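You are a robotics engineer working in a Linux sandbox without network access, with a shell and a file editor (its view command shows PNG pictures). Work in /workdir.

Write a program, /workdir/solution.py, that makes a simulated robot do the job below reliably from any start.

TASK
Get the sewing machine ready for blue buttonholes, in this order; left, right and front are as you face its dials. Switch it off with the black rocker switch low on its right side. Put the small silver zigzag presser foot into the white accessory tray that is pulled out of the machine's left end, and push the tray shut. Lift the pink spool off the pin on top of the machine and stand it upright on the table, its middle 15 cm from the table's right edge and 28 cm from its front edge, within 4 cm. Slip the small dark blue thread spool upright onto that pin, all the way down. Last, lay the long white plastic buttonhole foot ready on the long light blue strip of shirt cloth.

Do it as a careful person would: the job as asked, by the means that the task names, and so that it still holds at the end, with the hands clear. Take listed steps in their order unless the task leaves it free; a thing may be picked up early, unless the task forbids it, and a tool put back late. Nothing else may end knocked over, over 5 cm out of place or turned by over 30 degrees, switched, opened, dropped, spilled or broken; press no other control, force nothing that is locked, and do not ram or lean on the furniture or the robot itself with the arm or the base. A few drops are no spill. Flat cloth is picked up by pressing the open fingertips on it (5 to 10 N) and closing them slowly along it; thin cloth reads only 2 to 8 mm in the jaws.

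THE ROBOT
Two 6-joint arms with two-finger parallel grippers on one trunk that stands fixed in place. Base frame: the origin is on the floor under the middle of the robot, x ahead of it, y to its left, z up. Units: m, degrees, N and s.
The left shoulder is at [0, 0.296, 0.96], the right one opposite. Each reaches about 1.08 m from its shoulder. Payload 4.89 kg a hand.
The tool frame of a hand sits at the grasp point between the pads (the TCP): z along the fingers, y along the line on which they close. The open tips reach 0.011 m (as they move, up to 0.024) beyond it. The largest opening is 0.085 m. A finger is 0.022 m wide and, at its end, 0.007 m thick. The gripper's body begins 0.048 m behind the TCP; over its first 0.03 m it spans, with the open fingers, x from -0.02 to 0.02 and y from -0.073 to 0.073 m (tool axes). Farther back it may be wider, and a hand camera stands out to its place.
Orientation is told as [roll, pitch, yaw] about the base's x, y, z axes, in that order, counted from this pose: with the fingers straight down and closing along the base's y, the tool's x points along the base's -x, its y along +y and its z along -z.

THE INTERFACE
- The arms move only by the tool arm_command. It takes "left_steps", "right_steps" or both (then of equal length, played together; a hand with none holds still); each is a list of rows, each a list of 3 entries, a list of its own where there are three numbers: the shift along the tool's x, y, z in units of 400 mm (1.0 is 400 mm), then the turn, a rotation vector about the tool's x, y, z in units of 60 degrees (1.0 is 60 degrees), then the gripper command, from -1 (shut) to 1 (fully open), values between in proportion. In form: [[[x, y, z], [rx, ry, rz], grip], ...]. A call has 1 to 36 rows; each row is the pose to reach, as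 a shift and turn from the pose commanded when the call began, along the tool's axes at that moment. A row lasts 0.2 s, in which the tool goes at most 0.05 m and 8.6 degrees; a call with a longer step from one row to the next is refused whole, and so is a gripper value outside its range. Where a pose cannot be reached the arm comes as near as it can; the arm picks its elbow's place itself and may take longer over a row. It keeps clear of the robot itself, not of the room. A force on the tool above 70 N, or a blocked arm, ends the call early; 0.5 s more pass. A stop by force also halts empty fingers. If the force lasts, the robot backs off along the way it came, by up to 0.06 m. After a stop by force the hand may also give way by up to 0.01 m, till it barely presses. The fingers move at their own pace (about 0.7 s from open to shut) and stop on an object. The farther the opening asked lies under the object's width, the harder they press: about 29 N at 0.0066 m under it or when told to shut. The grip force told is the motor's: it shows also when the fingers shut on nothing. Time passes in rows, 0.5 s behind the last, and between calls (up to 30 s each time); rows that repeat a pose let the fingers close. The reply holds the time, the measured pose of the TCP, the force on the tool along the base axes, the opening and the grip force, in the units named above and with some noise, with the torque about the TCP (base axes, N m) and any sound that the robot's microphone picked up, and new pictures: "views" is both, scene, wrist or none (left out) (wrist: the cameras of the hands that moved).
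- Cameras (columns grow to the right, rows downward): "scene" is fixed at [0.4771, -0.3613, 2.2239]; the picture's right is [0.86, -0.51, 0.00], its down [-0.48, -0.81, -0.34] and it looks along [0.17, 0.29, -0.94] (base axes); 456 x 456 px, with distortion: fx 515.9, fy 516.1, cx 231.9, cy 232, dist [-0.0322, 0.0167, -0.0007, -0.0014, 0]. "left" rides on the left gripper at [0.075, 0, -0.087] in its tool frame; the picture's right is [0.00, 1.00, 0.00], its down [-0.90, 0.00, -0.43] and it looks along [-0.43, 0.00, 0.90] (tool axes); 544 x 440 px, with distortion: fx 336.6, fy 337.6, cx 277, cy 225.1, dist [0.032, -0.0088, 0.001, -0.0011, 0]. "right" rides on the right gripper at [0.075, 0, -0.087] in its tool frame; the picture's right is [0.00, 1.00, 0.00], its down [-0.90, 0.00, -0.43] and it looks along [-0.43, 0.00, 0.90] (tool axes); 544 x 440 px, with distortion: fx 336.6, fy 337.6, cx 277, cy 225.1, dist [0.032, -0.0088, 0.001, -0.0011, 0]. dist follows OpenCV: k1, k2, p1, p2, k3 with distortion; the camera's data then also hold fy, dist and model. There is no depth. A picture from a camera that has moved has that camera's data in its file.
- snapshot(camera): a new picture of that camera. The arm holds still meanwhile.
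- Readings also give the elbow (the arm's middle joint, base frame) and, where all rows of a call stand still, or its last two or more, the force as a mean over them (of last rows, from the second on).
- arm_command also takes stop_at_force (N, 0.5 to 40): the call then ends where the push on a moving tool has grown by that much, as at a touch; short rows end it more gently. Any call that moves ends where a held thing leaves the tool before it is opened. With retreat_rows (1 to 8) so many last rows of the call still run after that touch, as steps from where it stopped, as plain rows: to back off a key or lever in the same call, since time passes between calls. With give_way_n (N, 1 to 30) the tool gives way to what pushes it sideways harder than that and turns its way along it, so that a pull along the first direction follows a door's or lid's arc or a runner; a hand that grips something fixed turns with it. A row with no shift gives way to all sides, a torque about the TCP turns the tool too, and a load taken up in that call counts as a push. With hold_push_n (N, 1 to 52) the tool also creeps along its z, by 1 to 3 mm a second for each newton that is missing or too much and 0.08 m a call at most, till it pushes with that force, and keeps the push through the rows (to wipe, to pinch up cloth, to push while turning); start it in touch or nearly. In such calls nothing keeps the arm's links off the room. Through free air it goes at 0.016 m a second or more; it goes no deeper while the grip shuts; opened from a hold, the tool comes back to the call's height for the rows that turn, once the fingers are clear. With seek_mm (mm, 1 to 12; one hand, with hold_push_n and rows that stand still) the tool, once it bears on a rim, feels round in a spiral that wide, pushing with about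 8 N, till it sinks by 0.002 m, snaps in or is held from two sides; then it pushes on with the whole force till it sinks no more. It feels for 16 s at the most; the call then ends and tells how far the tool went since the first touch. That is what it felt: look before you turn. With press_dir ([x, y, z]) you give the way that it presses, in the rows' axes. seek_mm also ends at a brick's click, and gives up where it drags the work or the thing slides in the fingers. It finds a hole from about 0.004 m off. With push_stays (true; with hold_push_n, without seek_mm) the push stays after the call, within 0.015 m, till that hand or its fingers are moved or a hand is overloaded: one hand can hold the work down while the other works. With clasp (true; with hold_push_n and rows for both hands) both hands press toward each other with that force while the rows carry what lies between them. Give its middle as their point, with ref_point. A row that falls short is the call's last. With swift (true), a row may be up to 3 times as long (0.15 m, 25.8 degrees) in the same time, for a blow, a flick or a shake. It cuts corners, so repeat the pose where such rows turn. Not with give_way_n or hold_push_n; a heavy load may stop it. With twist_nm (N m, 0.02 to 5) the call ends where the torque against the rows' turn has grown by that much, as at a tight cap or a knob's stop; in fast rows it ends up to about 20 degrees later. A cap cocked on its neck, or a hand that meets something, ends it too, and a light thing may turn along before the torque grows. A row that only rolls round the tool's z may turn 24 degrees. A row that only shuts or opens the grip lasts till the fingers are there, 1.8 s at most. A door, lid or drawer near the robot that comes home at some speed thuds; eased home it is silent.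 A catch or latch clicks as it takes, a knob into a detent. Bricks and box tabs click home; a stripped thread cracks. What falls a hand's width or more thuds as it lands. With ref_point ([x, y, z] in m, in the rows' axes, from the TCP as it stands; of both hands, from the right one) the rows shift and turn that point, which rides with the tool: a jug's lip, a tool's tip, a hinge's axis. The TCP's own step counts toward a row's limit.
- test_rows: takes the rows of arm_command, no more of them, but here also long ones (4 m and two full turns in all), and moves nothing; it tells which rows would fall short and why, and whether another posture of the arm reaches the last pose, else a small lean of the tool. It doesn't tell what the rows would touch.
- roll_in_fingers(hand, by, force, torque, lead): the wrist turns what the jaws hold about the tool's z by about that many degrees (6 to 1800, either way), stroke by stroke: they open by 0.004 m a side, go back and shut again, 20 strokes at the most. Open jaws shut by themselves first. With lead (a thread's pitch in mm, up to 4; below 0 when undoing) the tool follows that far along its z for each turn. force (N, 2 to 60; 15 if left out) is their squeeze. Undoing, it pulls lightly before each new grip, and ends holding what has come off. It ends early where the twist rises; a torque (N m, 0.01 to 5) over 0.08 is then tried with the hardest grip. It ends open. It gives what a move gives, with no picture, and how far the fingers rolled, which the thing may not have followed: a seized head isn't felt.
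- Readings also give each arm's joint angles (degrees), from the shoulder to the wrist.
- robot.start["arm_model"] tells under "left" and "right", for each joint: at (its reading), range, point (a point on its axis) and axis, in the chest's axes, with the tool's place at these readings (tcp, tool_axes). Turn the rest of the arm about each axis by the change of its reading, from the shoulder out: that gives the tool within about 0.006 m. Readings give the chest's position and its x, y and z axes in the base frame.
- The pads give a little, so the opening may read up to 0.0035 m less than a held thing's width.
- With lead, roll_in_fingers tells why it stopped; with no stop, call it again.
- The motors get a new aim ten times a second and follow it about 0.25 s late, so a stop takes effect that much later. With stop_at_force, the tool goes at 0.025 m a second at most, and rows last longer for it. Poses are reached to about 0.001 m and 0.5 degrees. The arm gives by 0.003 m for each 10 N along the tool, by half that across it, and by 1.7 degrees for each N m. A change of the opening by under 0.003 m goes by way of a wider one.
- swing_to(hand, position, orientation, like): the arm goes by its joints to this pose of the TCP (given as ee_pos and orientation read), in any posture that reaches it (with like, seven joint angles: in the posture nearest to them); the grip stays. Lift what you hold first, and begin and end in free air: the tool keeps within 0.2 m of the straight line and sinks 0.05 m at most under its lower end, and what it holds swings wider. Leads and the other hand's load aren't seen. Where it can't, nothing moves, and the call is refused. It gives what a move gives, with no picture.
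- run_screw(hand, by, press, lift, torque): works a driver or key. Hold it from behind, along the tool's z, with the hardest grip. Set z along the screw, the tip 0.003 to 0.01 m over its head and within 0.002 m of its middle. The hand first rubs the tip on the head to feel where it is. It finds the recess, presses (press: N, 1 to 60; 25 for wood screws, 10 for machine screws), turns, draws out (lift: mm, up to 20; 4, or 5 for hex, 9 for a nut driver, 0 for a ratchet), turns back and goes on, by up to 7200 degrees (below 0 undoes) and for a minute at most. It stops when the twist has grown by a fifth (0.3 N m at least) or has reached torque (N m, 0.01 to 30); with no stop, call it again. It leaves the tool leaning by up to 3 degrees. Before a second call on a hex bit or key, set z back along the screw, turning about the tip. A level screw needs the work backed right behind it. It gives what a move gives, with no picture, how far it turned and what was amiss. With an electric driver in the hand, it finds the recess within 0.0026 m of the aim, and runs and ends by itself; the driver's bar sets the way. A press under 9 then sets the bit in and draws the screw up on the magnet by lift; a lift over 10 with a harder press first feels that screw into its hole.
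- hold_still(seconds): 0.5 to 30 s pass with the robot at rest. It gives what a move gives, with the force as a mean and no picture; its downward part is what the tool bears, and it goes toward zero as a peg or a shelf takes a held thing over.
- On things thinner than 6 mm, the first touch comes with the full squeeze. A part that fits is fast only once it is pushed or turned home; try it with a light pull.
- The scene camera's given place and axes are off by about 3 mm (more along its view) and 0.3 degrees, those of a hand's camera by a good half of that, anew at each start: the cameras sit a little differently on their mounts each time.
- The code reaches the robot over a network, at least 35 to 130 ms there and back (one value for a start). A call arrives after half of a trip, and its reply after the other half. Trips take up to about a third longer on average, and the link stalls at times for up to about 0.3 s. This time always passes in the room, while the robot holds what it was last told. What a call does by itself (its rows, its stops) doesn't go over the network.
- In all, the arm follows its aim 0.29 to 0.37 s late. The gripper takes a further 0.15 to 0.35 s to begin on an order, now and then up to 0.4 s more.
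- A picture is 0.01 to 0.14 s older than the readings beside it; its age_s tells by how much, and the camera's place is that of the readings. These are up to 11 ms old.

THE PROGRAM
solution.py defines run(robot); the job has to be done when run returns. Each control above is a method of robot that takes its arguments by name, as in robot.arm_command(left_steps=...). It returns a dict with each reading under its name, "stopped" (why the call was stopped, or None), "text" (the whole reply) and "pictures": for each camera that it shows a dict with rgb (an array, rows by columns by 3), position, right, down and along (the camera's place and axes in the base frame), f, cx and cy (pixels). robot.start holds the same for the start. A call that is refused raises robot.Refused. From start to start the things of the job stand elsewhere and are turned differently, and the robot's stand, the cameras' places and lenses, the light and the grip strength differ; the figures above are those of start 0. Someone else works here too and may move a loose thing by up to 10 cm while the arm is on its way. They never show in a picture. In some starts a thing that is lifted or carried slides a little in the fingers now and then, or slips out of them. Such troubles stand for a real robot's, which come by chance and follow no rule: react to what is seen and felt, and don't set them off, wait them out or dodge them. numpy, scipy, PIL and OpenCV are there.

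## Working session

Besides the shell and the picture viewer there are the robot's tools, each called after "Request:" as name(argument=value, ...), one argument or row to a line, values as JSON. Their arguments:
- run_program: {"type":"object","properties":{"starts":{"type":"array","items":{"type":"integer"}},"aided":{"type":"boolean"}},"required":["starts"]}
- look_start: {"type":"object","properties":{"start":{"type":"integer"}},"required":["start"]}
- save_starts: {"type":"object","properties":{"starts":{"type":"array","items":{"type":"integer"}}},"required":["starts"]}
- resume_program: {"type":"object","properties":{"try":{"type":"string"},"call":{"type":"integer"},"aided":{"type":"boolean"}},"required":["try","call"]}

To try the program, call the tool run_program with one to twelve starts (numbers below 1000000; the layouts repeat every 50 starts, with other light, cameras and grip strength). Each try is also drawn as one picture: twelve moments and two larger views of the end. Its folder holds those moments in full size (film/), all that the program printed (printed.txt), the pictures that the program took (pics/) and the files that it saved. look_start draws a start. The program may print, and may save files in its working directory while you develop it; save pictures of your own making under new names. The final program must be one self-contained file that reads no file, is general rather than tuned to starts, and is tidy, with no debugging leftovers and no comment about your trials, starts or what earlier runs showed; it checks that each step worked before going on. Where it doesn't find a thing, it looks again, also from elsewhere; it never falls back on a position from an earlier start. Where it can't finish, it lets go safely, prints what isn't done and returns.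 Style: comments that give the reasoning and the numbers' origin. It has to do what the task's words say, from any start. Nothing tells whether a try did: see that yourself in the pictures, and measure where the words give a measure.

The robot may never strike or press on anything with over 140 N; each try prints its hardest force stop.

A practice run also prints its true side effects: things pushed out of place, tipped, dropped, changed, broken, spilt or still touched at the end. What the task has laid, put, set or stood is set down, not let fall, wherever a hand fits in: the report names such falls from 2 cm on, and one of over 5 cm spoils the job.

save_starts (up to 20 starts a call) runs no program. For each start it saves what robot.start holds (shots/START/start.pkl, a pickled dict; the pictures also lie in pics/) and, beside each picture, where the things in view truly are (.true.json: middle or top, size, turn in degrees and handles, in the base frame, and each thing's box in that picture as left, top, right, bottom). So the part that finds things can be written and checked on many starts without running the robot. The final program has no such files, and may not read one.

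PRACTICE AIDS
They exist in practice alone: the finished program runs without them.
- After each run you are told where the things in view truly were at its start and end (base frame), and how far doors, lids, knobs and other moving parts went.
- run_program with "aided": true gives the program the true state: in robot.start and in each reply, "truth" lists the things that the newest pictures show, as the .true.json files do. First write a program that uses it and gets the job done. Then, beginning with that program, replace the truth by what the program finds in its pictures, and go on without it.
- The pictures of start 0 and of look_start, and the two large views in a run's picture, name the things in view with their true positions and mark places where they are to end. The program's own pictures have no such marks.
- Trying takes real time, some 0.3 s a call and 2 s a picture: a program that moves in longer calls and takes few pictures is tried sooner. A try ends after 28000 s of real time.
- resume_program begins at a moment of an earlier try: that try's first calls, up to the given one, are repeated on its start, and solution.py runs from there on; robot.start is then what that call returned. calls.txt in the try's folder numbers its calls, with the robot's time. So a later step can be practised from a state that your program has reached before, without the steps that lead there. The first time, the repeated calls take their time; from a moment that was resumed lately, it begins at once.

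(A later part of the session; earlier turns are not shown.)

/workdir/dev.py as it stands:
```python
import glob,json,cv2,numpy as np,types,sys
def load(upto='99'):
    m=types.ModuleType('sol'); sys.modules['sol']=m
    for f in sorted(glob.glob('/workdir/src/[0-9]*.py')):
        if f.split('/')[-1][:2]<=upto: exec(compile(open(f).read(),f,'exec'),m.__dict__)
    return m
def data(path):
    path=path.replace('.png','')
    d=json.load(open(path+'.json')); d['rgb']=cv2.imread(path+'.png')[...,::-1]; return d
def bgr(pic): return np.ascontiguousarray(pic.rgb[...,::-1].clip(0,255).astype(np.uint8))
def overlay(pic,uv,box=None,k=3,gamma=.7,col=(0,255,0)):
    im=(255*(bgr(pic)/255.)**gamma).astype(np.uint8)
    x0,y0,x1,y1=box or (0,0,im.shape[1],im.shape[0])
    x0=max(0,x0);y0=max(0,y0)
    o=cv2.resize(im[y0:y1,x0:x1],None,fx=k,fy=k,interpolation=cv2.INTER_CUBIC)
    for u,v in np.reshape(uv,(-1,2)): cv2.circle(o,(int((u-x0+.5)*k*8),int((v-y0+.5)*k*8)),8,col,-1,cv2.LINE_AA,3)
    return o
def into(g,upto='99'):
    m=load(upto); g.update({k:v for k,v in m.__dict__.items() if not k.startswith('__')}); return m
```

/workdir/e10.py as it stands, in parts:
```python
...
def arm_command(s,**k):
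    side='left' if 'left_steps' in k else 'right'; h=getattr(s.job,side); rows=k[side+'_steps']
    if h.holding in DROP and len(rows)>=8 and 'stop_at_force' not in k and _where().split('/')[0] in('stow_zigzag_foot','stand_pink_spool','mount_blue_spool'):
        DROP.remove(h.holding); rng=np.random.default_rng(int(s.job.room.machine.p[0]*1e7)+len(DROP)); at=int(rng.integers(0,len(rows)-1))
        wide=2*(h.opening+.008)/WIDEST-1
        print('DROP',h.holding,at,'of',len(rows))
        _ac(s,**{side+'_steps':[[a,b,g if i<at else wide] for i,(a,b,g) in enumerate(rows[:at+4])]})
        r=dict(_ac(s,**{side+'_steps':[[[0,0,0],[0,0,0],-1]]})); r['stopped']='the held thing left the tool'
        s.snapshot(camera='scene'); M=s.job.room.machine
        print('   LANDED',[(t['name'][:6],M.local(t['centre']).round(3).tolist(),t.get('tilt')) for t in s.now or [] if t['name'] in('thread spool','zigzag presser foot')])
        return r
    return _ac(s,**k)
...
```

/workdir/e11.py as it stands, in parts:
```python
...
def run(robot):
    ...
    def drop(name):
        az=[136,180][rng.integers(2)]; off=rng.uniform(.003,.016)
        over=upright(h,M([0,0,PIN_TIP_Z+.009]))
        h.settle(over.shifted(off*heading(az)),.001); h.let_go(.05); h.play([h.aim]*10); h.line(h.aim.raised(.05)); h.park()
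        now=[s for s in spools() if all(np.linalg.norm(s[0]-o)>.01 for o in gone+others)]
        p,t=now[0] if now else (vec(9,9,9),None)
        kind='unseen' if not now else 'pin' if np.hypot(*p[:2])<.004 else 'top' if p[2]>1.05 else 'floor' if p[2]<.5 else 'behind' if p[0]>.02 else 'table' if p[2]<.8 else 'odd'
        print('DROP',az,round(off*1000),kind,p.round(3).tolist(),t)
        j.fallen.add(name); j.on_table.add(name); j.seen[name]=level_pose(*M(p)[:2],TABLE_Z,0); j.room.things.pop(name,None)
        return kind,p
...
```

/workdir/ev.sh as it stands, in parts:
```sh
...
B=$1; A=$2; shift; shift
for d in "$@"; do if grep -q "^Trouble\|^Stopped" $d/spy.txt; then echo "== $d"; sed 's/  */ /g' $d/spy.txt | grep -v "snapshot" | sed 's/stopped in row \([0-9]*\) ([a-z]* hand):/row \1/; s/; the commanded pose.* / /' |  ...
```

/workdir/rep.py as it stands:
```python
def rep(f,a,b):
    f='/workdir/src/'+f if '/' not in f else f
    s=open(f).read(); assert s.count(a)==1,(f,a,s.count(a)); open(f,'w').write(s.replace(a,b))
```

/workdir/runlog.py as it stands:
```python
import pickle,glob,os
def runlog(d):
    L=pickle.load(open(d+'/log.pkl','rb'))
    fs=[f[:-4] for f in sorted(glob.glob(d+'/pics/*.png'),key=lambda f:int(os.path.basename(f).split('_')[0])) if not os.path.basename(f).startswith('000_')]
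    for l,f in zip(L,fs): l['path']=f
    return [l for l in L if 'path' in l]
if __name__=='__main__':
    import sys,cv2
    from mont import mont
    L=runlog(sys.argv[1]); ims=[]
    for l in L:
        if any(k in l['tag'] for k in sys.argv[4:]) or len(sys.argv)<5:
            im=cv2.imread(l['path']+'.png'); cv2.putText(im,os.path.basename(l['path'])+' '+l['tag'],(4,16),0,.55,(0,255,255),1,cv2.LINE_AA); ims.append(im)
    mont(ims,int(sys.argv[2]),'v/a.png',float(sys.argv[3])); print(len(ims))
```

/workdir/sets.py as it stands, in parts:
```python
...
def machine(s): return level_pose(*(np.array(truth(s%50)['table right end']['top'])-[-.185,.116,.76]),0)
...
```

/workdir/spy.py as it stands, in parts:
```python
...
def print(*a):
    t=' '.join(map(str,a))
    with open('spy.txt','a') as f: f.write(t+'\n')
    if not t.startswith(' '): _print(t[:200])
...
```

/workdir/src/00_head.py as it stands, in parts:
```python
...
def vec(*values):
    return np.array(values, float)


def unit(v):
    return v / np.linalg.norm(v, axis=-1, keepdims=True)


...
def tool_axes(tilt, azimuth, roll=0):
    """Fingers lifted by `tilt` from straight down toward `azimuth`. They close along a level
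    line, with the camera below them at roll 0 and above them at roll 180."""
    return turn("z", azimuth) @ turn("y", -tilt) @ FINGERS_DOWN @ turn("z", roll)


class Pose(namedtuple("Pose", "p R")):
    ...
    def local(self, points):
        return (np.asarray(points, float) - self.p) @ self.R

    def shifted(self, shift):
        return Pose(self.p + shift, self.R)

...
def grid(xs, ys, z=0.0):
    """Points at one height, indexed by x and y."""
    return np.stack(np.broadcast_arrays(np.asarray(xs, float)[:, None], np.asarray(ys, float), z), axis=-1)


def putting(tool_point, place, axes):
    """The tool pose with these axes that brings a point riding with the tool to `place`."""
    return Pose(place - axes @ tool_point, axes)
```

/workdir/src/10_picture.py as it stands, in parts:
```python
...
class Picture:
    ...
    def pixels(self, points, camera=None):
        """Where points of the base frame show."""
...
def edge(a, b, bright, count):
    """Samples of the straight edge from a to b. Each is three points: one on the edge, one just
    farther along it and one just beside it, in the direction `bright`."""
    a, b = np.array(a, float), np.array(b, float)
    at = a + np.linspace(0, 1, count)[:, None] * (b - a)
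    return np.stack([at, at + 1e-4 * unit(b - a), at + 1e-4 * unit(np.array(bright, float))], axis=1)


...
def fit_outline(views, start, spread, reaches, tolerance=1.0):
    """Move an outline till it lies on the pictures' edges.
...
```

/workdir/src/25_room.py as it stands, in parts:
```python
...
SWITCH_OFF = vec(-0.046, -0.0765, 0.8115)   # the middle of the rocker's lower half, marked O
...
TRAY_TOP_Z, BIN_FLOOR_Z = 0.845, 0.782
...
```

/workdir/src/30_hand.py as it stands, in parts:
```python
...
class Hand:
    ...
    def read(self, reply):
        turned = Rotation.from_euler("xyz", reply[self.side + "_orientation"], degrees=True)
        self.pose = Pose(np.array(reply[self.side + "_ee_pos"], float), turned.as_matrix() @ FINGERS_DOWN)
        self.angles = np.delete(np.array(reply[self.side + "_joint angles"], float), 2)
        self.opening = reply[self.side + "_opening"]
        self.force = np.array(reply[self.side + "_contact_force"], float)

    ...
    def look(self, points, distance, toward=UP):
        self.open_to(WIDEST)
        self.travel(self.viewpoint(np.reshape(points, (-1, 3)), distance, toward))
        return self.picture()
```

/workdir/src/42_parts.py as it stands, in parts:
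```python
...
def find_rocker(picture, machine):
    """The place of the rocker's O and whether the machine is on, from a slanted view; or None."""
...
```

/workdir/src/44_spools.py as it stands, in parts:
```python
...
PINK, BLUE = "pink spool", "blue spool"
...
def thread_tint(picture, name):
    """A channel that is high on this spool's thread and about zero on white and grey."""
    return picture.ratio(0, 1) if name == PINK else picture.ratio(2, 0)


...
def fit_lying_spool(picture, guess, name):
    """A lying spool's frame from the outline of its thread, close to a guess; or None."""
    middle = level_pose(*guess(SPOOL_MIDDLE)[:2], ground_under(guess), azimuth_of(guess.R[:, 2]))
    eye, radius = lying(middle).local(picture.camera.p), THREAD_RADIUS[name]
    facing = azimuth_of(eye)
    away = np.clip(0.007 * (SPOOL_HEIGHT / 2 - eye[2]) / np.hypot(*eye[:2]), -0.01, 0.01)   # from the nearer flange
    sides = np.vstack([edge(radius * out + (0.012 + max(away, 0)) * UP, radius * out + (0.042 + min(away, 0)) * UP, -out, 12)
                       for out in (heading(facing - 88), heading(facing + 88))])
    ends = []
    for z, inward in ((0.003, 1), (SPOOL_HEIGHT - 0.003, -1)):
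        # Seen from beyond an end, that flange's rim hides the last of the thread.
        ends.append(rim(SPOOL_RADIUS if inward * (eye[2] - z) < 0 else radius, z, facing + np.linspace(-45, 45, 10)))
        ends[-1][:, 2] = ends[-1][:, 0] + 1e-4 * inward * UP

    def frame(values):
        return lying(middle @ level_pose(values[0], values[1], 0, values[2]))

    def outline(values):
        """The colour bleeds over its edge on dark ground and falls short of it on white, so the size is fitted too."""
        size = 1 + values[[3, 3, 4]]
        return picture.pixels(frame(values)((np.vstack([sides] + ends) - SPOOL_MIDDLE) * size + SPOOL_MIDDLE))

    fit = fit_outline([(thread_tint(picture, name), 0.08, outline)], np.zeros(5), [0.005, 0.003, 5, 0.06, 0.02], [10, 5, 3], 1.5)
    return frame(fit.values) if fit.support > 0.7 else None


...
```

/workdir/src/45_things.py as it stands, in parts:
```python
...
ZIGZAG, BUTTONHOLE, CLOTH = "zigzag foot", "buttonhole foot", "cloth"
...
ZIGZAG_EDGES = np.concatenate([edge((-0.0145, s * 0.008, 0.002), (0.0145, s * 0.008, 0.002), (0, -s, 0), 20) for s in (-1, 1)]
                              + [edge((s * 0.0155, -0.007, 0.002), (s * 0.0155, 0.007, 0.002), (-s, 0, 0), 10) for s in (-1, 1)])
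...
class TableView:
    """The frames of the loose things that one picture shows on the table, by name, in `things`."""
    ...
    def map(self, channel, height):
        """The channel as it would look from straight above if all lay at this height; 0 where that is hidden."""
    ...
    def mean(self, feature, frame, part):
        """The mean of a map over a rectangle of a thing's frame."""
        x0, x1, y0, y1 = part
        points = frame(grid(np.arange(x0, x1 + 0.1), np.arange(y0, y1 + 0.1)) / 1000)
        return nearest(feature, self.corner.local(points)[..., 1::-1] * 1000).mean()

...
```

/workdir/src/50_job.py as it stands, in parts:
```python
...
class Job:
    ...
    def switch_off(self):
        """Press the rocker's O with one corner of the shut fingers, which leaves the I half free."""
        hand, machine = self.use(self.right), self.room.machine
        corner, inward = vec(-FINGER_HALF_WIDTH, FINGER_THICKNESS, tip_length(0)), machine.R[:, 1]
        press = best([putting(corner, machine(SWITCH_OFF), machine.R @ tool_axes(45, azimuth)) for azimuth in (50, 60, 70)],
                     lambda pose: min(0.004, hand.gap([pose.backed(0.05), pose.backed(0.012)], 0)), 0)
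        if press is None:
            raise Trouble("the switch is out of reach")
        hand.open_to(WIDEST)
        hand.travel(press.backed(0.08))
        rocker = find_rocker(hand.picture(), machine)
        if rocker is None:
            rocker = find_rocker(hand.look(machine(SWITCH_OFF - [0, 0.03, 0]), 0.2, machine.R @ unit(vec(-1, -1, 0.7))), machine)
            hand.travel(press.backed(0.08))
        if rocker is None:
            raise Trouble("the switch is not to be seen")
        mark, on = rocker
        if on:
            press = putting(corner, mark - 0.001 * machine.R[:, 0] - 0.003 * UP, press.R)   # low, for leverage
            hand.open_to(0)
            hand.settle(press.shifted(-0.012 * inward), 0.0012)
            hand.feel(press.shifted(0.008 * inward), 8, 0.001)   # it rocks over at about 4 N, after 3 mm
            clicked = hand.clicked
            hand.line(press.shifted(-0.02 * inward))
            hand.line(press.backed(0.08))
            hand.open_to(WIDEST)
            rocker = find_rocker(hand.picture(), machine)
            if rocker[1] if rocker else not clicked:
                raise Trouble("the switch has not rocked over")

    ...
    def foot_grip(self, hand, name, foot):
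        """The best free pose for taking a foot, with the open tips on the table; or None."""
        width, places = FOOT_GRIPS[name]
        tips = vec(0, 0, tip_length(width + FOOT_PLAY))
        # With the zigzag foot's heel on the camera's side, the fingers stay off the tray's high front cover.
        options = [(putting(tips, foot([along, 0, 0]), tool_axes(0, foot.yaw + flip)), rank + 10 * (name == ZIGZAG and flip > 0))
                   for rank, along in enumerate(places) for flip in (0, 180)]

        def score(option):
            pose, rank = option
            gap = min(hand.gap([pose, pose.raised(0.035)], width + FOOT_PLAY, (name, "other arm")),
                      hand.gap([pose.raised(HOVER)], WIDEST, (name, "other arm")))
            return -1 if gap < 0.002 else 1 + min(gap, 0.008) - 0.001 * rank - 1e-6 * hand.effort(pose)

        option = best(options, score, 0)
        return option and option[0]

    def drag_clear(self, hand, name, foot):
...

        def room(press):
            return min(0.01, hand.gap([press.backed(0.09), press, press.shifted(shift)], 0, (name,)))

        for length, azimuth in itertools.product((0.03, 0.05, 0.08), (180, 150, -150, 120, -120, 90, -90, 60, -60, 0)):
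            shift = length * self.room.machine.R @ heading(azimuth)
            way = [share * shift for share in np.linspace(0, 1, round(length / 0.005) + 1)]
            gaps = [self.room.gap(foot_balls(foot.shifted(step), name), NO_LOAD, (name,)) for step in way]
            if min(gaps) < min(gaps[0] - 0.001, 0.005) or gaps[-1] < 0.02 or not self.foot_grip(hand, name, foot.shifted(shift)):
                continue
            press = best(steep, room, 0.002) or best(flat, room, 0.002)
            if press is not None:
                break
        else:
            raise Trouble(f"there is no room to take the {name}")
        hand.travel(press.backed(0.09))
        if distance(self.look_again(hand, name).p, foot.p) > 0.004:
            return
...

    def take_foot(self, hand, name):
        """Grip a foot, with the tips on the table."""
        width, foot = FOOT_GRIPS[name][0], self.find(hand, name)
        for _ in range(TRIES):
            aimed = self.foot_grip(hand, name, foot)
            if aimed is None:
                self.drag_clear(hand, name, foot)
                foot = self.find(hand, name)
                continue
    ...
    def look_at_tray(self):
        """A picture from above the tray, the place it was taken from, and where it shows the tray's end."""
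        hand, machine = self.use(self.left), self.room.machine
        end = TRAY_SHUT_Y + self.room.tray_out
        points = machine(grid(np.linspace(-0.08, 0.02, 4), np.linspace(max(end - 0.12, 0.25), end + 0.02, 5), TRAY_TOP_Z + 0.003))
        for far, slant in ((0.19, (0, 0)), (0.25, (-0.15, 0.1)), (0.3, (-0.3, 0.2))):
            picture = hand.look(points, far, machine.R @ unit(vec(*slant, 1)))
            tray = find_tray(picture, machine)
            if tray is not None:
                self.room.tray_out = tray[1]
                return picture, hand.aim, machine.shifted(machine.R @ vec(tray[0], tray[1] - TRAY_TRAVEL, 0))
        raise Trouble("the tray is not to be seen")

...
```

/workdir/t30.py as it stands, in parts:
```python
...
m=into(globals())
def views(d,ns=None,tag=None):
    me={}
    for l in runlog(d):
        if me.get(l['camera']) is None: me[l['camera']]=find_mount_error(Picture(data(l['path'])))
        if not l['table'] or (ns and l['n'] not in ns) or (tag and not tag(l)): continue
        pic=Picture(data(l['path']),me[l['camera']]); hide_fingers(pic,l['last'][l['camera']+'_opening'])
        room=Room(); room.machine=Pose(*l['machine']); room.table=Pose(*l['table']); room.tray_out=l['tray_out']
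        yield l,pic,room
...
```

```bash
cd /workdir && for d in runs/035_start7 runs/035_start2; do echo "== $d"; sed 's/  */ /g' $d/spy.txt | sed 's/stopped in row \([0-9]*\) ([a-z]* hand):/row \1/; s/; the commanded pose.* / /' | cut -c1-190 | grep -B16 -A3 "^FAILED"; done
```

```text
== runs/035_start7
 76 snapshot left take_off_machine/shift_spool/find
 = note blue [ 0.662 -0.01 ] err [-1.3 0.3] | butt [0.63 0.144] err [-4. -1.8] -1 | clot -? | pink [ 0.588 -0.018] err [-1.6 0.8] LYING -180 (tilt 90) | zigz [0.769 0.105] err [ 113.1 -122.2
 78 172.1 l 16 [0.4209, 0.408, 1.2189] [0.2, -0.1, -0.1] F [0.0, 0.0, 0.9] w 0.0852 
 80 177.1 r 15 [0.5557, -0.0163, 0.9744] [0.0, -10.1, 0.0] F [0.7, 0.9, -0.5] w 0.0851 find
 81 snapshot right take_spool/find
 = note blue [ 0.663 -0.01 ] err [-0.4 0.1] | butt [0.631 0.144] err [-3. -1.8] -1 | clot -? | pink [ 0.588 -0.018] err [-1.6 0.7] LYING -180 (tilt 90) | zigz [0.655 0.228] err [-0.5 0.9] -1
 83 182.8 r 7 [0.5114, -0.0186, 0.873] [0.0, -30.2, 0.0] F [0.2, -0.2, 0.2] w 0.0851 label_up
 84 snapshot right take_spool/stand_up/label_up
 = label_contrast 0.17589407 0.1s
 86 185.7 r 2 [0.5047, -0.0191, 0.8562] [0.2, -32.2, -0.1] F [0.3, 0.0, 0.7] w 0.0851 grip_from_above
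 87 snapshot right take_spool/stand_up/grip_from_above
 88 187.4 r 1 [0.5045, -0.0191, 0.856] [0.2, -32.2, -0.1] F [0.4, 0.9, 0.0] w 0.0465 grip_from_above
 89 188.5 r 2 [0.5233, -0.0174, 0.8265] [0.1, -31.9, 0.3] F [-0.5, 0.5, -0.1] w 0.0465 grip_from_above
 ! MOVED thread spool [([0.563, -0.019, 0.775], 90), ([0.663, -0.01, 0.787], 0)] -> [0.633, 0.053, 0.775] 90
 90 191.6 r 12 stop=2.5 [0.5468, -0.0175, 0.7871] [0.0, -31.9, 0.3] F [-0.2, 0.5, -0.4] w 0.0465 grip_from_above
 91 193.3 r 1 [0.547, -0.0174, 0.7871] [0.0, -31.9, 0.3] F [0.3, -0.5, 0.2] w 0.0002 shut_on_spool
FAILED the fingers missed the pink spool
 92 195.1 r 5 [0.5262, -0.0177, 0.8702] [0.1, -31.9, 0.3] F [-0.4, -0.1, -0.6] w 0.0002 rise
== runs/035_start2
 185 371.4 l 15 [0.4219, 0.4082, 1.2207] [0.0, 0.0, -0.2] F [-0.2, -0.6, 0.8] w 0.0852 
 187 376.9 r 17 [0.6101, 0.0327, 0.9726] [-0.2, -10.2, -0.2] F [-0.5, 0.0, 0.2] w 0.0851 find
 188 snapshot right take_spool/find
 = note blue -? | butt [0.62 0.223] err [-0.6 2.3] 0 | clot -? | pink [0.642 0.033] err [-0.9 -0.3] LYING -180 (tilt 90) | zigz -? 2.7s
 190 383.1 r 7 [0.5656, 0.0317, 0.8728] [0.0, -30.0, -0.1] F [-0.8, -0.2, -1.0] w 0.0851 label_up
 191 snapshot right take_spool/stand_up/label_up
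 = label_contrast 0.22479343 0.1s
 193 385.7 r 3 [0.5753, 0.0317, 0.8632] [-0.3, -19.9, 0.5] F [-0.8, 0.5, -0.1] w 0.0851 grip_from_above
 194 snapshot right take_spool/stand_up/grip_from_above
 195 387.3 r 1 [0.5753, 0.0317, 0.8633] [-0.2, -19.9, 0.5] F [-0.2, 0.8, -0.3] w 0.0458 grip_from_above
 196 388.4 r 2 [0.5864, 0.0329, 0.8311] [-0.2, -19.9, 0.5] F [0.5, -0.1, 0.4] w 0.0458 grip_from_above
 197 391.4 r 12 stop=2.5 [0.6024, 0.0322, 0.7878] [-0.2, -19.9, 0.5] F [-0.2, -0.4, -0.5] w 0.0458 grip_from_above
 198 393.4 r 1 [0.6024, 0.0322, 0.7879] [-0.1, -20.0, 0.5] F [0.1, 0.0, -0.5] w 0.0282 shut_on_spool
 199 394.5 r 2 [0.603, 0.0334, 0.8058] [0.0, -20.0, 0.5] F [0.1, -0.5, 0.4] w 0.0282 stand_up
 200 396.6 r 4 [0.6021, 0.0322, 0.8658] [0.0, -20.0, 0.5] F [0.1, -0.1, -0.3] w 0.0002 stand_spool
 ! MOVED thread spool [([0.617, 0.033, 0.793], 90), ([0.505, 0.044, 0.787], 0)] -> [0.64, 0.052, 0.775] 90
FAILED the pink spool slipped out of the fingers
```

```bash
cd /workdir && cat src/45_things.py; cat t30.py; ls runs/035_start7/pics | head -50 | tr '\n' ' '
```

```text
# ---------------------------------------------------------------------------------------------
# Seeing the loose things on the table
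# ---------------------------------------------------------------------------------------------
# A foot's frame lies on the table under its middle, with x along it toward its toes. Its parts are
# rectangles (x from, x to, y from, y to) in millimetres, measured on rectified pictures of it.

ZIGZAG, BUTTONHOLE, CLOTH = "zigzag foot", "buttonhole foot", "cloth"
BODY = {ZIGZAG: [(-15.5, 15.5, -8, 8)],
        BUTTONHOLE: [(-53.5, 53.5, 7, 10.4), (-53.5, 53.5, -10.4, -7),    # the rails
                     (-53.5, -21, -7, 7), (17, 53.5, -7, 7),              # between them, beside the window
                     (-72, -53.5, -8, 8),                                 # the button guide
                     (-31, -25, -14.5, -10), (-9, -4, -14.5, -10)]}       # two tabs on one rail
CLOTH_SIZE = vec(0.24, 0.09)
MARGIN = 6   # mm of bare ground round a foot that count in the search for it
ZIGZAG_EDGES = np.concatenate([edge((-0.0145, s * 0.008, 0.002), (0.0145, s * 0.008, 0.002), (0, -s, 0), 20) for s in (-1, 1)]
                              + [edge((s * 0.0155, -0.007, 0.002), (s * 0.0155, 0.007, 0.002), (-s, 0, 0), 10) for s in (-1, 1)])


def foot_balls(foot, name):
    """Balls in the foot's corners and along its sides."""
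    points = [(x, y, 3) for x0, x1, y0, y1 in BODY[name] for y in {min(y0 + 3, y1 - 3), max(y0 + 3, y1 - 3)}
              for x in np.linspace(x0 + 3, x1 - 3, math.ceil((x1 - x0) / 7))]
    return np.c_[foot(np.array(points) / 1000), np.full(len(points), 0.004)]


def thing_balls(name, frame):
    return foot_balls(frame, name) if name in BODY else spool_balls(frame)


def stencil(body):
    """A mask with one pixel a millimetre, indexed by x and y, with the thing's middle at its centre."""
    half = math.ceil(np.abs(body).max() + MARGIN) + 2
    x, y = np.ogrid[-half:half + 1, -half:half + 1]
    return np.clip(sum(np.clip(np.minimum(x - x0, x1 - x) + 0.5, 0, 1) * np.clip(np.minimum(y - y0, y1 - y) + 0.5, 0, 1)
                       for x0, x1, y0, y1 in body), 0, 1).astype(np.float32)


def matches(feature, mask, margin, yaws, count):
    """Where a map is high under a mask and low in a margin round it: the best (x, y, yaw), in map
    pixels and degrees."""
    border = cv2.dilate(mask, disc(margin)) - mask
    kernel = mask / mask.sum() - border / border.sum()
    centre = (len(mask) // 2,) * 2
    scores = np.array([cv2.filter2D(feature, -1, cv2.warpAffine(kernel, cv2.getRotationMatrix2D(centre, yaw, 1), mask.shape),
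                                    borderType=cv2.BORDER_CONSTANT) for yaw in yaws])
    best, found = scores.max(axis=0), []
    for _ in range(count):
        x, y = np.unravel_index(best.argmax(), best.shape)
        found.append((x, y, yaws[scores[:, x, y].argmax()]))
        cv2.circle(best, (int(y), int(x)), 3 * margin, -1, -1)
    return found


def toe_evidence(picture, foot):
    """How clearly the ground shows through the zigzag foot's needle slot (4.5 mm from its middle) and
    through the slit between its toes, if these lie toward the frame's x."""
    def colours(xs, ys):
        pixels = picture.pixels(foot(grid(xs, ys, 2) / 1000))
        return np.log([sample(picture.rgb[..., k], pixels).ravel() + 10 for k in range(3)]).T

    def steel(xs, ys):
        return np.linalg.norm(colours(xs, ys) - ground, axis=1).mean()

    ground = np.median(colours(range(-14, 15, 2), (-12, 12)), axis=0)
    along, across = np.arange(7, 15, 0.5), np.arange(-2.5, 2.6, 0.5)
    return (max(steel([x - 3, x + 3], across) - steel([x], across) for x in (3.5, 4.5, 5.5))
            + max(steel(along, [y - 2.5, y + 2.5]) - steel(along, [y]) for y in (-0.7, 0, 0.7)))


class TableView:
    """The frames of the loose things that one picture shows on the table, by name, in `things`."""

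    def __init__(self, picture, room, names):
        self.picture, self.room = picture, room
        self.colours = Colours(picture, room.machine)
        # Maps have one pixel a millimetre. They cover 0.6 by 0.65 m of the table, round where the camera looks.
        middle = room.table.local(picture.on_plane(picture.centre, TABLE_Z * UP))
        self.corner = room.table @ level_pose(*np.clip(middle[:2] - 0.35, 0, [0.15, 0.6]), TABLE_Z, 0)
        self.points = self.corner(grid(np.arange(600) / 1000, np.arange(650) / 1000))
        self.blank = np.zeros(self.points.shape[:2], np.uint8)   # 1 on what is already accounted for
        self.projections = {}
        self.things = {name: spool for name, spool in self.find_upright_spools().items() if name in names}
        for name, find in ((PINK, lambda: self.find_lying_spool(PINK)), (BLUE, lambda: self.find_lying_spool(BLUE)),
                           (CLOTH, self.find_cloth), (BUTTONHOLE, self.find_buttonhole_foot), (ZIGZAG, self.find_zigzag_foot)):
            frame = find() if name in names and name not in self.things else None
            if frame is not None:
                self.things[name] = frame

    def map(self, channel, height):
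        """The channel as it would look from straight above if all lay at this height; 0 where that is hidden."""
        picture = self.picture
        if height not in self.projections:
            points = self.points + height * UP
            in_sight = np.uint8(self.room.in_sight(picture.camera.p, points[2::5, 2::5]))
            self.projections[height] = np.float32(picture.pixels(points)), cv2.resize(in_sight, self.blank.shape[::-1])
        pixels, in_sight = self.projections[height]
        shown = cv2.remap(picture.free, pixels, None, cv2.INTER_NEAREST) & in_sight & ~self.blank
        fine = picture.focal[0] * 0.001 / (picture.camera.p[2] - TABLE_Z)
        return cv2.remap(cv2.GaussianBlur(np.float32(channel), (0, 0), 0.45 * max(fine, 1)), pixels, None, cv2.INTER_LINEAR) * shown

    def frame(self, x, y, yaw):
        return self.corner @ level_pose(x / 1000, y / 1000, 0, yaw)

    def mean(self, feature, frame, part):
        """The mean of a map over a rectangle of a thing's frame."""
        x0, x1, y0, y1 = part
        points = frame(grid(np.arange(x0, x1 + 0.1), np.arange(y0, y1 + 0.1)) / 1000)
        return nearest(feature, self.corner.local(points)[..., 1::-1] * 1000).mean()

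    def covered(self, frame, body):
        x, y, _ = np.moveaxis(1000 * frame.local(self.points), -1, 0)
        return np.any([(x0 <= x) & (x <= x1) & (y0 <= y) & (y <= y1) for x0, x1, y0, y1 in body], axis=0)

    def search(self, feature, mask, yaws, count):
        """The frames where a map best matches a mask: first roughly, at half the size, then to the degree."""
        def halved(image, first=0):
            return cv2.GaussianBlur(image, (0, 0), 0.8)[first::2, first::2]

        half = len(mask) // 2 + 4
        for x, y, yaw in matches(halved(feature), halved(mask, half % 2), MARGIN // 2, yaws, count):
            patch = cv2.getRectSubPix(feature, (2 * half + 1,) * 2, (2.0 * y, 2.0 * x))
            dx, dy, yaw = matches(patch, mask, MARGIN, np.arange(yaw - 10, yaw + 10.1), 1)[0]
            yield self.frame(2 * x + dx - half, 2 * y + dy - half, yaw)

    def find_upright_spools(self):
        """A white disc with a dark hole at the spool's height, and thread of one colour below it."""
        picture = self.picture
        white = self.map(self.colours.white, SPOOL_HEIGHT)
        radius = np.hypot(*np.ogrid[-22:23, -22:23]) / 1000
        spools = {}
        for x, y, _ in matches(white, np.float32((radius > HOLE_RADIUS) & (radius < SPOOL_RADIUS)), 5, [0], 4):
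            spool = fit_flange(picture, self.frame(x, y, 0), [0.003, 0.003, 1e-5])
            if spool is not None:
                spools.setdefault(spool_name(picture, spool), spool)
                picture.hide(spool([rim(SPOOL_RADIUS + 0.002, z, range(0, 360, 30))[:, 0] for z in (0, SPOOL_HEIGHT)]))
        return spools

    def find_lying_spool(self, name):
        """A patch of the thread's colour and size, 50 by 27 mm, that the spool's outline fits."""
        thread = cv2.morphologyEx(np.uint8(self.map(self.colours.thread[name], SPOOL_RADIUS) > 0.5), cv2.MORPH_OPEN, disc(4))
        count, labels = cv2.connectedComponents(thread)
        for label in range(1, count):
            centre, size, angle = cv2.minAreaRect(np.float32(np.argwhere(labels == label)))
            if 40 < max(size) < 75 and 18 < min(size) < 45:
                spool = fit_lying_spool(self.picture, lying(self.frame(*centre, angle + 90 * (size[0] < size[1]))), name)
                if spool is not None:
                    return spool
        return None

    def find_cloth(self):
        """The box round the light blue, if it has the strip's size. The strip's sides wave by 1 cm."""
        cloth = cv2.morphologyEx(np.uint8(self.map(self.colours.cloth, 0.002) > 0.5), cv2.MORPH_OPEN, disc(4))
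        _, labels, stats, _ = cv2.connectedComponentsWithStats(cloth)
        pieces = np.flatnonzero(stats[:, cv2.CC_STAT_AREA] > 2000)[1:]   # the foot may cut it in two
        if not len(pieces):
            return None
        centre, size, angle = cv2.minAreaRect(np.float32(np.argwhere(np.isin(labels, pieces))))
        if np.abs(vec(max(size), min(size)) / 1000 - CLOTH_SIZE).max() > 0.03:
            return None
        cloth = self.frame(*centre, angle + 90 * (size[0] < size[1]))
        around = cloth(grid(np.linspace(-0.13, 0.13, 14), np.linspace(-0.055, 0.055, 6)))
        return cloth if self.picture.shows(around).mean() > 0.95 else None   # else there may be more of it

    def find_buttonhole_foot(self):
        white, light = self.map(self.colours.white, 0.004), self.map(self.colours.light, 0.004)
        for foot in self.search(white, stencil(BODY[BUTTONHOLE]), np.arange(0, 360, 6), 3):
            solid = min(self.mean(white, foot, part) for part in
                        ((-70, -55, -6, 6), (-50, -24, -8, 8), (20, 51, -8, 8), (-18, 14, 8, 9), (-18, 14, -9, -8)))
            # The lamp's glare on the wood can pass for white, but it is dimmer than the foot.
            bright = white * (light > 0.7 * self.mean(light, foot, (-50, -24, -8, 8)))
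            beside = max(self.mean(bright, foot, part) for part in ((-50, 50, 15, 18), (0, 50, -18, -15), (-14, 10, -2, 2)))
            if solid > 0.55 and beside < 0.4:
                self.blank = cv2.dilate(np.uint8(self.covered(foot, BODY[BUTTONHOLE])), disc(3))
                return foot
        return None

    def find_zigzag_foot(self):
        """The steel mirrors the room, so it has no colour of its own. It shows as a busy patch on the
        smooth wood or cloth, and its straight sides tell it from the bobbin and the buttons."""
        picture = self.picture
        smooth = cv2.GaussianBlur(np.log(picture.grey + 20), (0, 0), 1.0)
        slopes = np.gradient(smooth)[::-1]
        # The wood's grain slopes by 0.01 a pixel, the foot's edges by 0.04 to 0.2.
        white = self.map(self.colours.white, 0.002)
        busy = np.maximum(self.map(np.clip(np.hypot(*slopes) / 0.02 - 1, 0, 1), 0.002), white)
        busy = cv2.morphologyEx(busy, cv2.MORPH_CLOSE, disc(4))
        blur = 3000 * (picture.camera.p[2] - TABLE_Z) / picture.focal[0]   # an edge is busy for 3 pixels to each side

        def across_and_along(foot):
            at, along, normal = directions(picture.pixels(foot(ZIGZAG_EDGES)))
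            slope = np.stack([sample(s, at) for s in slopes], axis=1)
            return np.abs(np.sum(slope * normal, axis=1)), np.abs(np.sum(slope * along, axis=1))

        def sharpness(foot):
            across, along = across_and_along(foot)
            return np.mean(np.sqrt(across) - np.sqrt(along))

        feet = []
        for foot in self.search(busy, stencil(BODY[ZIGZAG] + blur * vec(-1, 1, -1, 1)), np.arange(0, 180, 10), 10):
            x, y = 17.5 + blur, 10 + blur
            ends, sides = [(-x - 6, -x, -12, 12), (x, x + 6, -12, 12)], [(-13, 13, y, y + 3), (-13, 13, -y - 3, -y)]
            beside = sorted(self.mean(busy, foot, part) for part in ends + sides)
            # It may have a neighbour on one side, but what goes on white past an end is the buttonhole foot.
            if (self.mean(busy, foot, (-15, 15, -7, 7)) < 0.6 or beside[2] > 0.4
                    or max(self.mean(white, foot, part) for part in ends) > 0.15
                    or not picture.shows(foot(1.3 * ZIGZAG_EDGES[:, 0])).all()):
                continue
            for step in (1, 0.5):
                foot = max((foot @ level_pose(step * dx / 1000, step * dy / 1000, 0, step * yaw) for dx, dy, yaw in
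                            itertools.product(range(-2, 3), range(-1, 2), range(-6, 7, 3))), key=sharpness)
            across, along = across_and_along(foot)
            doubt = 0.12 * (max(self.mean(white, foot, part) for part in sides) > 0.15)   # it may be that foot's end
            feet.append((np.mean((across > 0.02) & (across > 2 * along)) - doubt, foot))
        # The foot shows an edge along 0.7 to 0.95 of this outline, other things along 0.6 at most.
        share, foot = max(feet, key=lambda option: option[0], default=(0, None))
        if share < 0.65:
            return None
        return max((foot, foot @ level_pose(0, 0, 0, 180)), key=lambda frame: toe_evidence(picture, frame))


from dev import *
from runlog import runlog
import sys
m=into(globals())
def views(d,ns=None,tag=None):
    me={}
    for l in runlog(d):
        if me.get(l['camera']) is None: me[l['camera']]=find_mount_error(Picture(data(l['path'])))
        if not l['table'] or (ns and l['n'] not in ns) or (tag and not tag(l)): continue
        pic=Picture(data(l['path']),me[l['camera']]); hide_fingers(pic,l['last'][l['camera']+'_opening'])
        room=Room(); room.machine=Pose(*l['machine']); room.table=Pose(*l['table']); room.tray_out=l['tray_out']
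        yield l,pic,room
if __name__=='__main__':
  ims=[]
  for d,ns in (('runs/031_start115',(144,147)),('runs/031_start150',(147,150))):
    for l,pic,room in views(d,ns):
        v=TableView(pic,room,set()); white=v.map(v.colours.white,.004)
        for foot in v.search(white, stencil(BODY[BUTTONHOLE]), np.arange(0, 360, 6), 1):
            print(d,l['n'],foot.p.round(4),round(foot.yaw),[round(float(v.mean(white,foot,p)),2) for p in ((-70, -55, -6, 6), (-50, -24, -8, 8), (20, 51, -8, 8), (-18, 14, 8, 9), (-18, 14, -9, -8),(-50, 50, 15, 18), (0, 50, -18, -15), (-14, 10, -2, 2))])
        ims.append(np.uint8(255*v.colours.white))
  from mont import mont; mont(ims,2,'v/a.png',.8)
000_left.json 000_left.png 000_right.json 000_right.png 000_scene.json 000_scene.png 003_left.json 003_left.png 007_right.json 007_right.png 014_right.json 014_right.png 018_right.json 018_right.png 023_right.json 023_right.png 042_left.json 042_left.png 050_right.json 050_right.png 055_right.json 055_right.png 069_scene.json 069_scene.png 074_right.json 074_right.png 080_left.json 080_left.png 099_left.json 099_left.png 105_right.json 105_right.png 109_right.json 109_right.png 112_right.json 112_right.png 
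```

```bash
cd /workdir && cat > t34.py <<'E'
from t30 import *
for l,pic,room in views('runs/035_start7',(76,)):
    v=TableView(pic,room,{ZIGZAG,BUTTONHOLE,PINK,BLUE}); f=v.things[ZIGZAG]; print(room.machine.local(f.p),f.yaw,room.tray_out)
    uv=pic.pixels(f(ZIGZAG_EDGES[:,0])); cv2.imwrite('v/a.png',overlay(pic,uv,None,2))
E
python3 t34.py; grep -ho "zigz \[[^]]*\] err \[[^]]*\]" runs/0[23]*/spy.txt | python3 -c "
import sys,re
n=0;bad=[]
for l in sys.stdin:
    v=[float(x) for x in re.findall(r'-?\d+\.?\d*',l)]; n+=1
    if max(map(abs,v[2:]))>6: bad.append(v)
print(n,bad)"
```

```text
[-0.09939937  0.13024399  0.76      ] -92.16523676893652 -0.002794974999042198
171 [[0.718, 0.139, 249.0, -122.3], [0.717, 0.014, 248.2, -246.9], [0.542, -0.02, 72.9, -281.3], [0.765, 0.293, -6.3, -0.5], [0.765, 0.293, -6.3, -0.1], [0.764, 0.293, -7.0, 0.2], [0.765, 0.293, -6.3, -0.1], [0.765, 0.292, -6.3, -0.5], [0.602, -0.014, 132.6, -275.4], [0.647, 0.074, 109.6, -159.3], [0.769, 0.105, 113.1, -122.2]]
```

View /workdir/v/a.png

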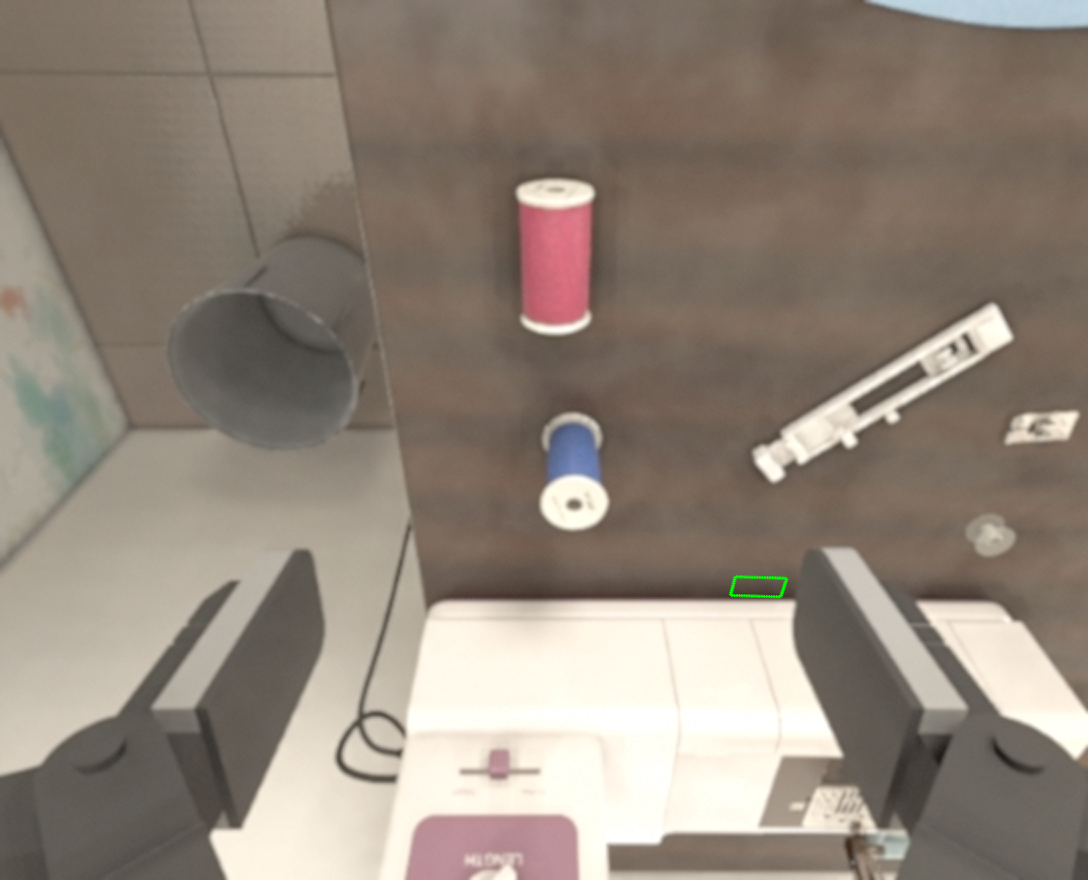

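```bash
cd /workdir && cat > t35.py <<'E'
from t30 import *
import pickle,multiprocessing as mp
src=open('src/45_things.py').read().replace("            feet.append((np.mean((across > 0.02)","            CAND.append((foot,((across > 0.02) & (across > 2 * along)),doubt))\n            feet.append((np.mean((across > 0.02)")
m.CAND=[]; exec(src,m.__dict__)
def work(d):
    out=[]
    try:
      for l,pic,room in views(d,tag=lambda l:ZIGZAG in l['on_table'] and l['camera']!='scene' and any(t in l['tag'] for t in('find','take_foot','survey','drag'))):
        m.CAND.clear(); v=m.TableView(pic,room,l['on_table']-{CLOTH})
        tr=[t['centre'] for t in (l['truth'] or []) if t['name']=='zigzag presser foot']
        out.append((d,l['n'],l['tag'],tr,[(f.p,room.machine.local(f.p),f.yaw,[e[:20].mean(),e[20:40].mean(),e[40:50].mean(),e[50:].mean()],e.mean()-db) for f,e,db in m.CAND]))
    except Exception as e: print(d,repr(e))
    return out
if __name__=='__main__':
    cv2.setNumThreads(1)
    ds=sorted(d for d in glob.glob('runs/0[23]*') if d[5:8]>='023' and glob.glob(d+'/log.pkl'))
    print(len(ds))
    with mp.Pool(2) as p: res=sum(p.map(work,ds,1),[])
    pickle.dump(res,open('zz_cand.pkl','wb')); print(len(res))
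E
OMP_NUM_THREADS=1 timeout 3000 python3 t35.py 2>&1 | tail -5
```

```text
Still running in the background as job /tmp/bash_jobs.1000/ba9183b9b59d (pid 11357).
```

```bash
cd /workdir && cat /tmp/bash_jobs.1000/ba9183b9b59d/stdout; cat > t36.py <<'E'
import pickle,numpy as np,collections
res=pickle.load(open('zz_cand.pkl','rb'))
byrun=collections.defaultdict(list)
for d,n,tag,tr,c in res: byrun[d].append((n,tag,tr,c))
T=[];F=[]
for d,L in byrun.items():
    for n,tag,tr,c in L:
        for p,loc,yaw,parts,share in c:
            if share<.55: continue
            if tr: good=np.hypot(*(p-tr[0])[:2])<.01
            else: good=sum(any(np.hypot(*(p-q[0])[:2])<.008 and q[4]>.7 for q in c2) for n2,_,_,c2 in L if n2!=n)>0
            (T if good else F).append((d[5:],n,tag[-22:],loc[:2].round(3).tolist(),np.round(parts,2).tolist(),round(share,2)))
print(len(T),len(F))
e=np.array([t[4][2]+t[4][3] for t in T if t[5]>=.65])/2; print('true ends',np.percentile(e,[0,.5,1,2,5,25,50]).round(2))
e=np.array([min(t[4][:2]) for t in T if t[5]>=.65]); print('true weaker side',np.percentile(e,[0,.5,1,2,5,25,50]).round(2))
e=np.array([t[5] for t in T]); print('true share',np.percentile(e,[0,.5,1,2,5,25,50]).round(2))
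for t in sorted(T,key=lambda t:t[4][2]+t[4][3])[:6]: print('T',t)
for t in sorted(F,key=lambda t:-t[5])[:24]: print('F',t)
E
python3 t36.py | sed 's/np.float64//g'
```

```text
115
553
615 90
true ends [0.3  0.35 0.35 0.45 0.5  0.7  0.8 ]
true weaker side [0.35 0.45 0.5  0.55 0.65 0.85 0.9 ]
true share [0.57 0.58 0.6  0.62 0.67 0.83 0.9 ]
T ('029_start107', 41, '_zigzag_foot/take_foot', [-0.211, 0.25], [0.9, 0.8, 0.0, 0.6], (0.67))
T ('030_start1', 61, 'ag_foot/take_foot/find', [-0.108, 0.319], [0.7, 0.7, 0.0, 0.6], (0.57))
T ('030_start1', 79, 'ag_foot/take_foot/find', [-0.104, 0.319], [0.75, 0.8, 0.0, 0.6], (0.62))
T ('030_start1', 91, 'ag_foot/take_foot/find', [-0.104, 0.318], [0.85, 0.8, 0.0, 0.6], (0.65))
T ('026_start109', 84, '_zigzag_foot/take_foot', [-0.276, 0.229], [0.85, 0.8, 0.0, 0.7], (0.67))
T ('026_start76', 74, '_zigzag_foot/take_foot', [-0.174, 0.317], [0.85, 0.8, 0.0, 0.7], (0.67))
F ('026_start80', 38, 'ag_foot/take_foot/find', [-0.343, 0.253], [0.95, 1.0, 0.9, 0.8], (0.93))
F ('026_start80', 38, 'ag_foot/take_foot/find', [-0.343, 0.253], [0.95, 1.0, 0.9, 0.8], (0.93))
F ('026_start80', 38, 'ag_foot/take_foot/find', [-0.343, 0.253], [0.95, 1.0, 0.9, 0.8], (0.93))
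F ('025_start61', 53, 'ag_foot/take_foot/find', [-0.248, 0.3], [1.0, 0.85, 0.8, 1.0], (0.92))
F ('028_start70', 38, 'ag_foot/take_foot/find', [-0.322, 0.286], [0.95, 0.9, 0.9, 0.9], (0.92))
F ('032_start122', 37, 'ag_foot/take_foot/find', [-0.169, 0.2], [1.0, 0.85, 0.9, 0.9], (0.92))
F ('028_start70', 38, 'ag_foot/take_foot/find', [-0.322, 0.286], [0.95, 0.9, 0.8, 0.9], (0.9))
F ('029_start98', 37, 'ag_foot/take_foot/find', [-0.305, 0.305], [0.95, 0.95, 1.0, 0.6], (0.9))
F ('033_start130', 38, 'ag_foot/take_foot/find', [-0.344, 0.253], [0.95, 0.95, 0.9, 0.7], (0.9))
F ('033_start130', 38, 'ag_foot/take_foot/find', [-0.344, 0.253], [0.95, 0.95, 0.9, 0.7], (0.9))
F ('033_start130', 38, 'ag_foot/take_foot/find', [-0.344, 0.253], [0.95, 0.95, 0.9, 0.7], (0.9))
F ('034_start148', 63, 'ag_foot/take_foot/find', [-0.252, 0.304], [0.95, 0.85, 0.9, 0.9], (0.9))
F ('029_start97', 37, 'ag_foot/take_foot/find', [-0.346, 0.312], [0.95, 0.9, 0.8, 0.7], (0.87))
F ('031_start121', 39, 'ag_foot/take_foot/find', [-0.333, 0.273], [0.65, 0.85, 0.8, 0.8], (0.77))
F ('026_start71', 43, '_zigzag_foot/take_foot', [-0.331, 0.275], [1.0, 0.65, 0.4, 0.8], (0.75))
F ('028_start63', 55, 'ag_foot/take_foot/find', [-0.03, 0.311], [0.3, 1.0, 0.9, 0.9], (0.73))
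F ('032_start127', 54, 'ag_foot/take_foot/find', [-0.391, 0.244], [0.6, 1.0, 0.0, 0.9], (0.68))
F ('035_start44', 259, 'chine/shift_spool/find', [-0.221, 0.048], [0.45, 0.9, 0.6, 0.8], (0.68))
F ('027_start4', 380, 'orrect_pink_spool/find', [-0.317, 0.016], [0.9, 0.9, 0.4, 0.0], (0.67))
F ('027_start4', 551, 'orrect_pink_spool/find', [-0.278, 0.007], [0.55, 0.95, 0.3, 0.7], (0.67))
F ('035_start4', 508, 'take_spool/find', [-0.218, 0.011], [0.7, 0.75, 0.8, 0.3], (0.67))
F ('035_start41', 78, 'chine/shift_spool/find', [-0.225, 0.329], [0.75, 0.8, 0.5, 0.4], (0.67))
F ('035_start7', 76, 'chine/shift_spool/find', [-0.099, 0.13], [1.0, 1.0, 0.0, 0.0], (0.67))
F ('027_start4', 62, 'take_spool/find', [-0.101, 0.165], [1.0, 0.95, 0.0, 0.0], (0.65))
```

```bash
cd /workdir && python3 - <<'E'
from rep import rep
rep('45_things.py','''            doubt = 0.12 * (max(self.mean(white, foot, part) for part in sides) > 0.15)   # it may be that foot's end
            feet.append((np.mean((across > 0.02) & (across > 2 * along)) - doubt, foot))
''','''            sharp = (across > 0.02) & (across > 2 * along)
            doubt = 0.12 * (max(self.mean(white, foot, part) for part in sides) > 0.15)   # it may be that foot's end
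            if sharp[-len(ZIGZAG_ENDS):].mean() > 0.2:   # the shadow along the machine has sides, but no ends
                feet.append((sharp.mean() - doubt, foot))
''')
rep('45_things.py','''ZIGZAG_EDGES = np.concatenate([edge((-0.0145, s * 0.008, 0.002), (0.0145, s * 0.008, 0.002), (0, -s, 0), 20) for s in (-1, 1)]
                              + [edge((s * 0.0155, -0.007, 0.002), (s * 0.0155, 0.007, 0.002), (-s, 0, 0), 10) for s in (-1, 1)])
''','''ZIGZAG_SIDES = np.vstack([edge((-0.0145, s * 0.008, 0.002), (0.0145, s * 0.008, 0.002), (0, -s, 0), 20) for s in (-1, 1)])
ZIGZAG_ENDS = np.vstack([edge((s * 0.0155, -0.007, 0.002), (s * 0.0155, 0.007, 0.002), (-s, 0, 0), 10) for s in (-1, 1)])
ZIGZAG_EDGES = np.vstack([ZIGZAG_SIDES, ZIGZAG_ENDS])
''')
rep('45_things.py','''        return cv2.remap(cv2.GaussianBlur(np.float32(channel), (0, 0), 0.45 * max(fine, 1)), pixels, None, cv2.INTER_LINEAR) * shown
''','''        smooth = cv2.GaussianBlur(np.float32(channel), (0, 0), 0.45 * max(fine, 1))
        return cv2.remap(smooth, pixels, None, cv2.INTER_LINEAR) * shown
''')
rep('50_job.py','''            rocker = find_rocker(hand.look(machine(SWITCH_OFF - [0, 0.03, 0]), 0.2, machine.R @ unit(vec(-1, -1, 0.7))), machine)
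''','''            picture = hand.look(machine(SWITCH_OFF - [0, 0.03, 0]), 0.2, machine.R @ unit(vec(-1, -1, 0.7)))
            rocker = find_rocker(picture, machine)
''')
rep('50_job.py','''        options = [(putting(tips, foot([along, 0, 0]), tool_axes(0, foot.yaw + flip)), rank + 10 * (name == ZIGZAG and flip > 0))
                   for rank, along in enumerate(places) for flip in (0, 180)]
''','''        options = [(putting(tips, foot([along, 0, 0]), tool_axes(0, foot.yaw + flip)),
                    rank + 10 * (name == ZIGZAG and flip > 0)) for rank, along in enumerate(places) for flip in (0, 180)]
''')
rep('50_job.py','''            if min(gaps) < min(gaps[0] - 0.001, 0.005) or gaps[-1] < 0.02 or not self.foot_grip(hand, name, foot.shifted(shift)):
''','''            if (min(gaps) < min(gaps[0] - 0.001, 0.005) or gaps[-1] < 0.02
                    or not self.foot_grip(hand, name, foot.shifted(shift))):
''')
rep('50_job.py','''        points = machine(grid(np.linspace(-0.08, 0.02, 4), np.linspace(max(end - 0.12, 0.25), end + 0.02, 5), TRAY_TOP_Z + 0.003))
''','''        along = np.linspace(max(end - 0.12, 0.25), end + 0.02, 5)
        points = machine(grid(np.linspace(-0.08, 0.02, 4), along, TRAY_TOP_Z + 0.003))
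''')
rep('44_spools.py','''    fit = fit_outline([(thread_tint(picture, name), 0.08, outline)], np.zeros(5), [0.005, 0.003, 5, 0.06, 0.02], [10, 5, 3], 1.5)
''','''    fit = fit_outline([(thread_tint(picture, name), 0.08, outline)],
                      np.zeros(5), [0.005, 0.003, 5, 0.06, 0.02], [10, 5, 3], 1.5)
''')
E
cat src/[0-9]*.py | awk '{print length}' | sort -n | tail -3; cat > t34.py <<'E'
from t30 import *
for d,ns in (('runs/035_start7',(76,)),('runs/029_start107',(41,)),('runs/026_start76',(74,)),('runs/034_start153',None)):
  for l,pic,room in views(d,ns,tag=lambda l:ZIGZAG in l['on_table'] and (ns or 'take_foot' in l['tag'])):
    f=TableView(pic,room,{ZIGZAG,BUTTONHOLE,PINK,BLUE}).things.get(ZIGZAG); print(d,l['n'],f and room.machine.local(f.p).round(3))
E
python3 t34.py; bash mk.sh e0.py
```

```text
127
128
128
runs/035_start7 76 None
runs/029_start107 41 [-0.211  0.255  0.76 ]
runs/026_start76 74 [-0.174  0.322  0.76 ]
runs/034_start153 37 [-0.309  0.236  0.76 ]
runs/034_start153 40 [-0.309  0.235  0.76 ]
runs/034_start153 53 [-0.289  0.307  0.76 ]
runs/034_start153 56 [-0.289  0.307  0.76 ]
```

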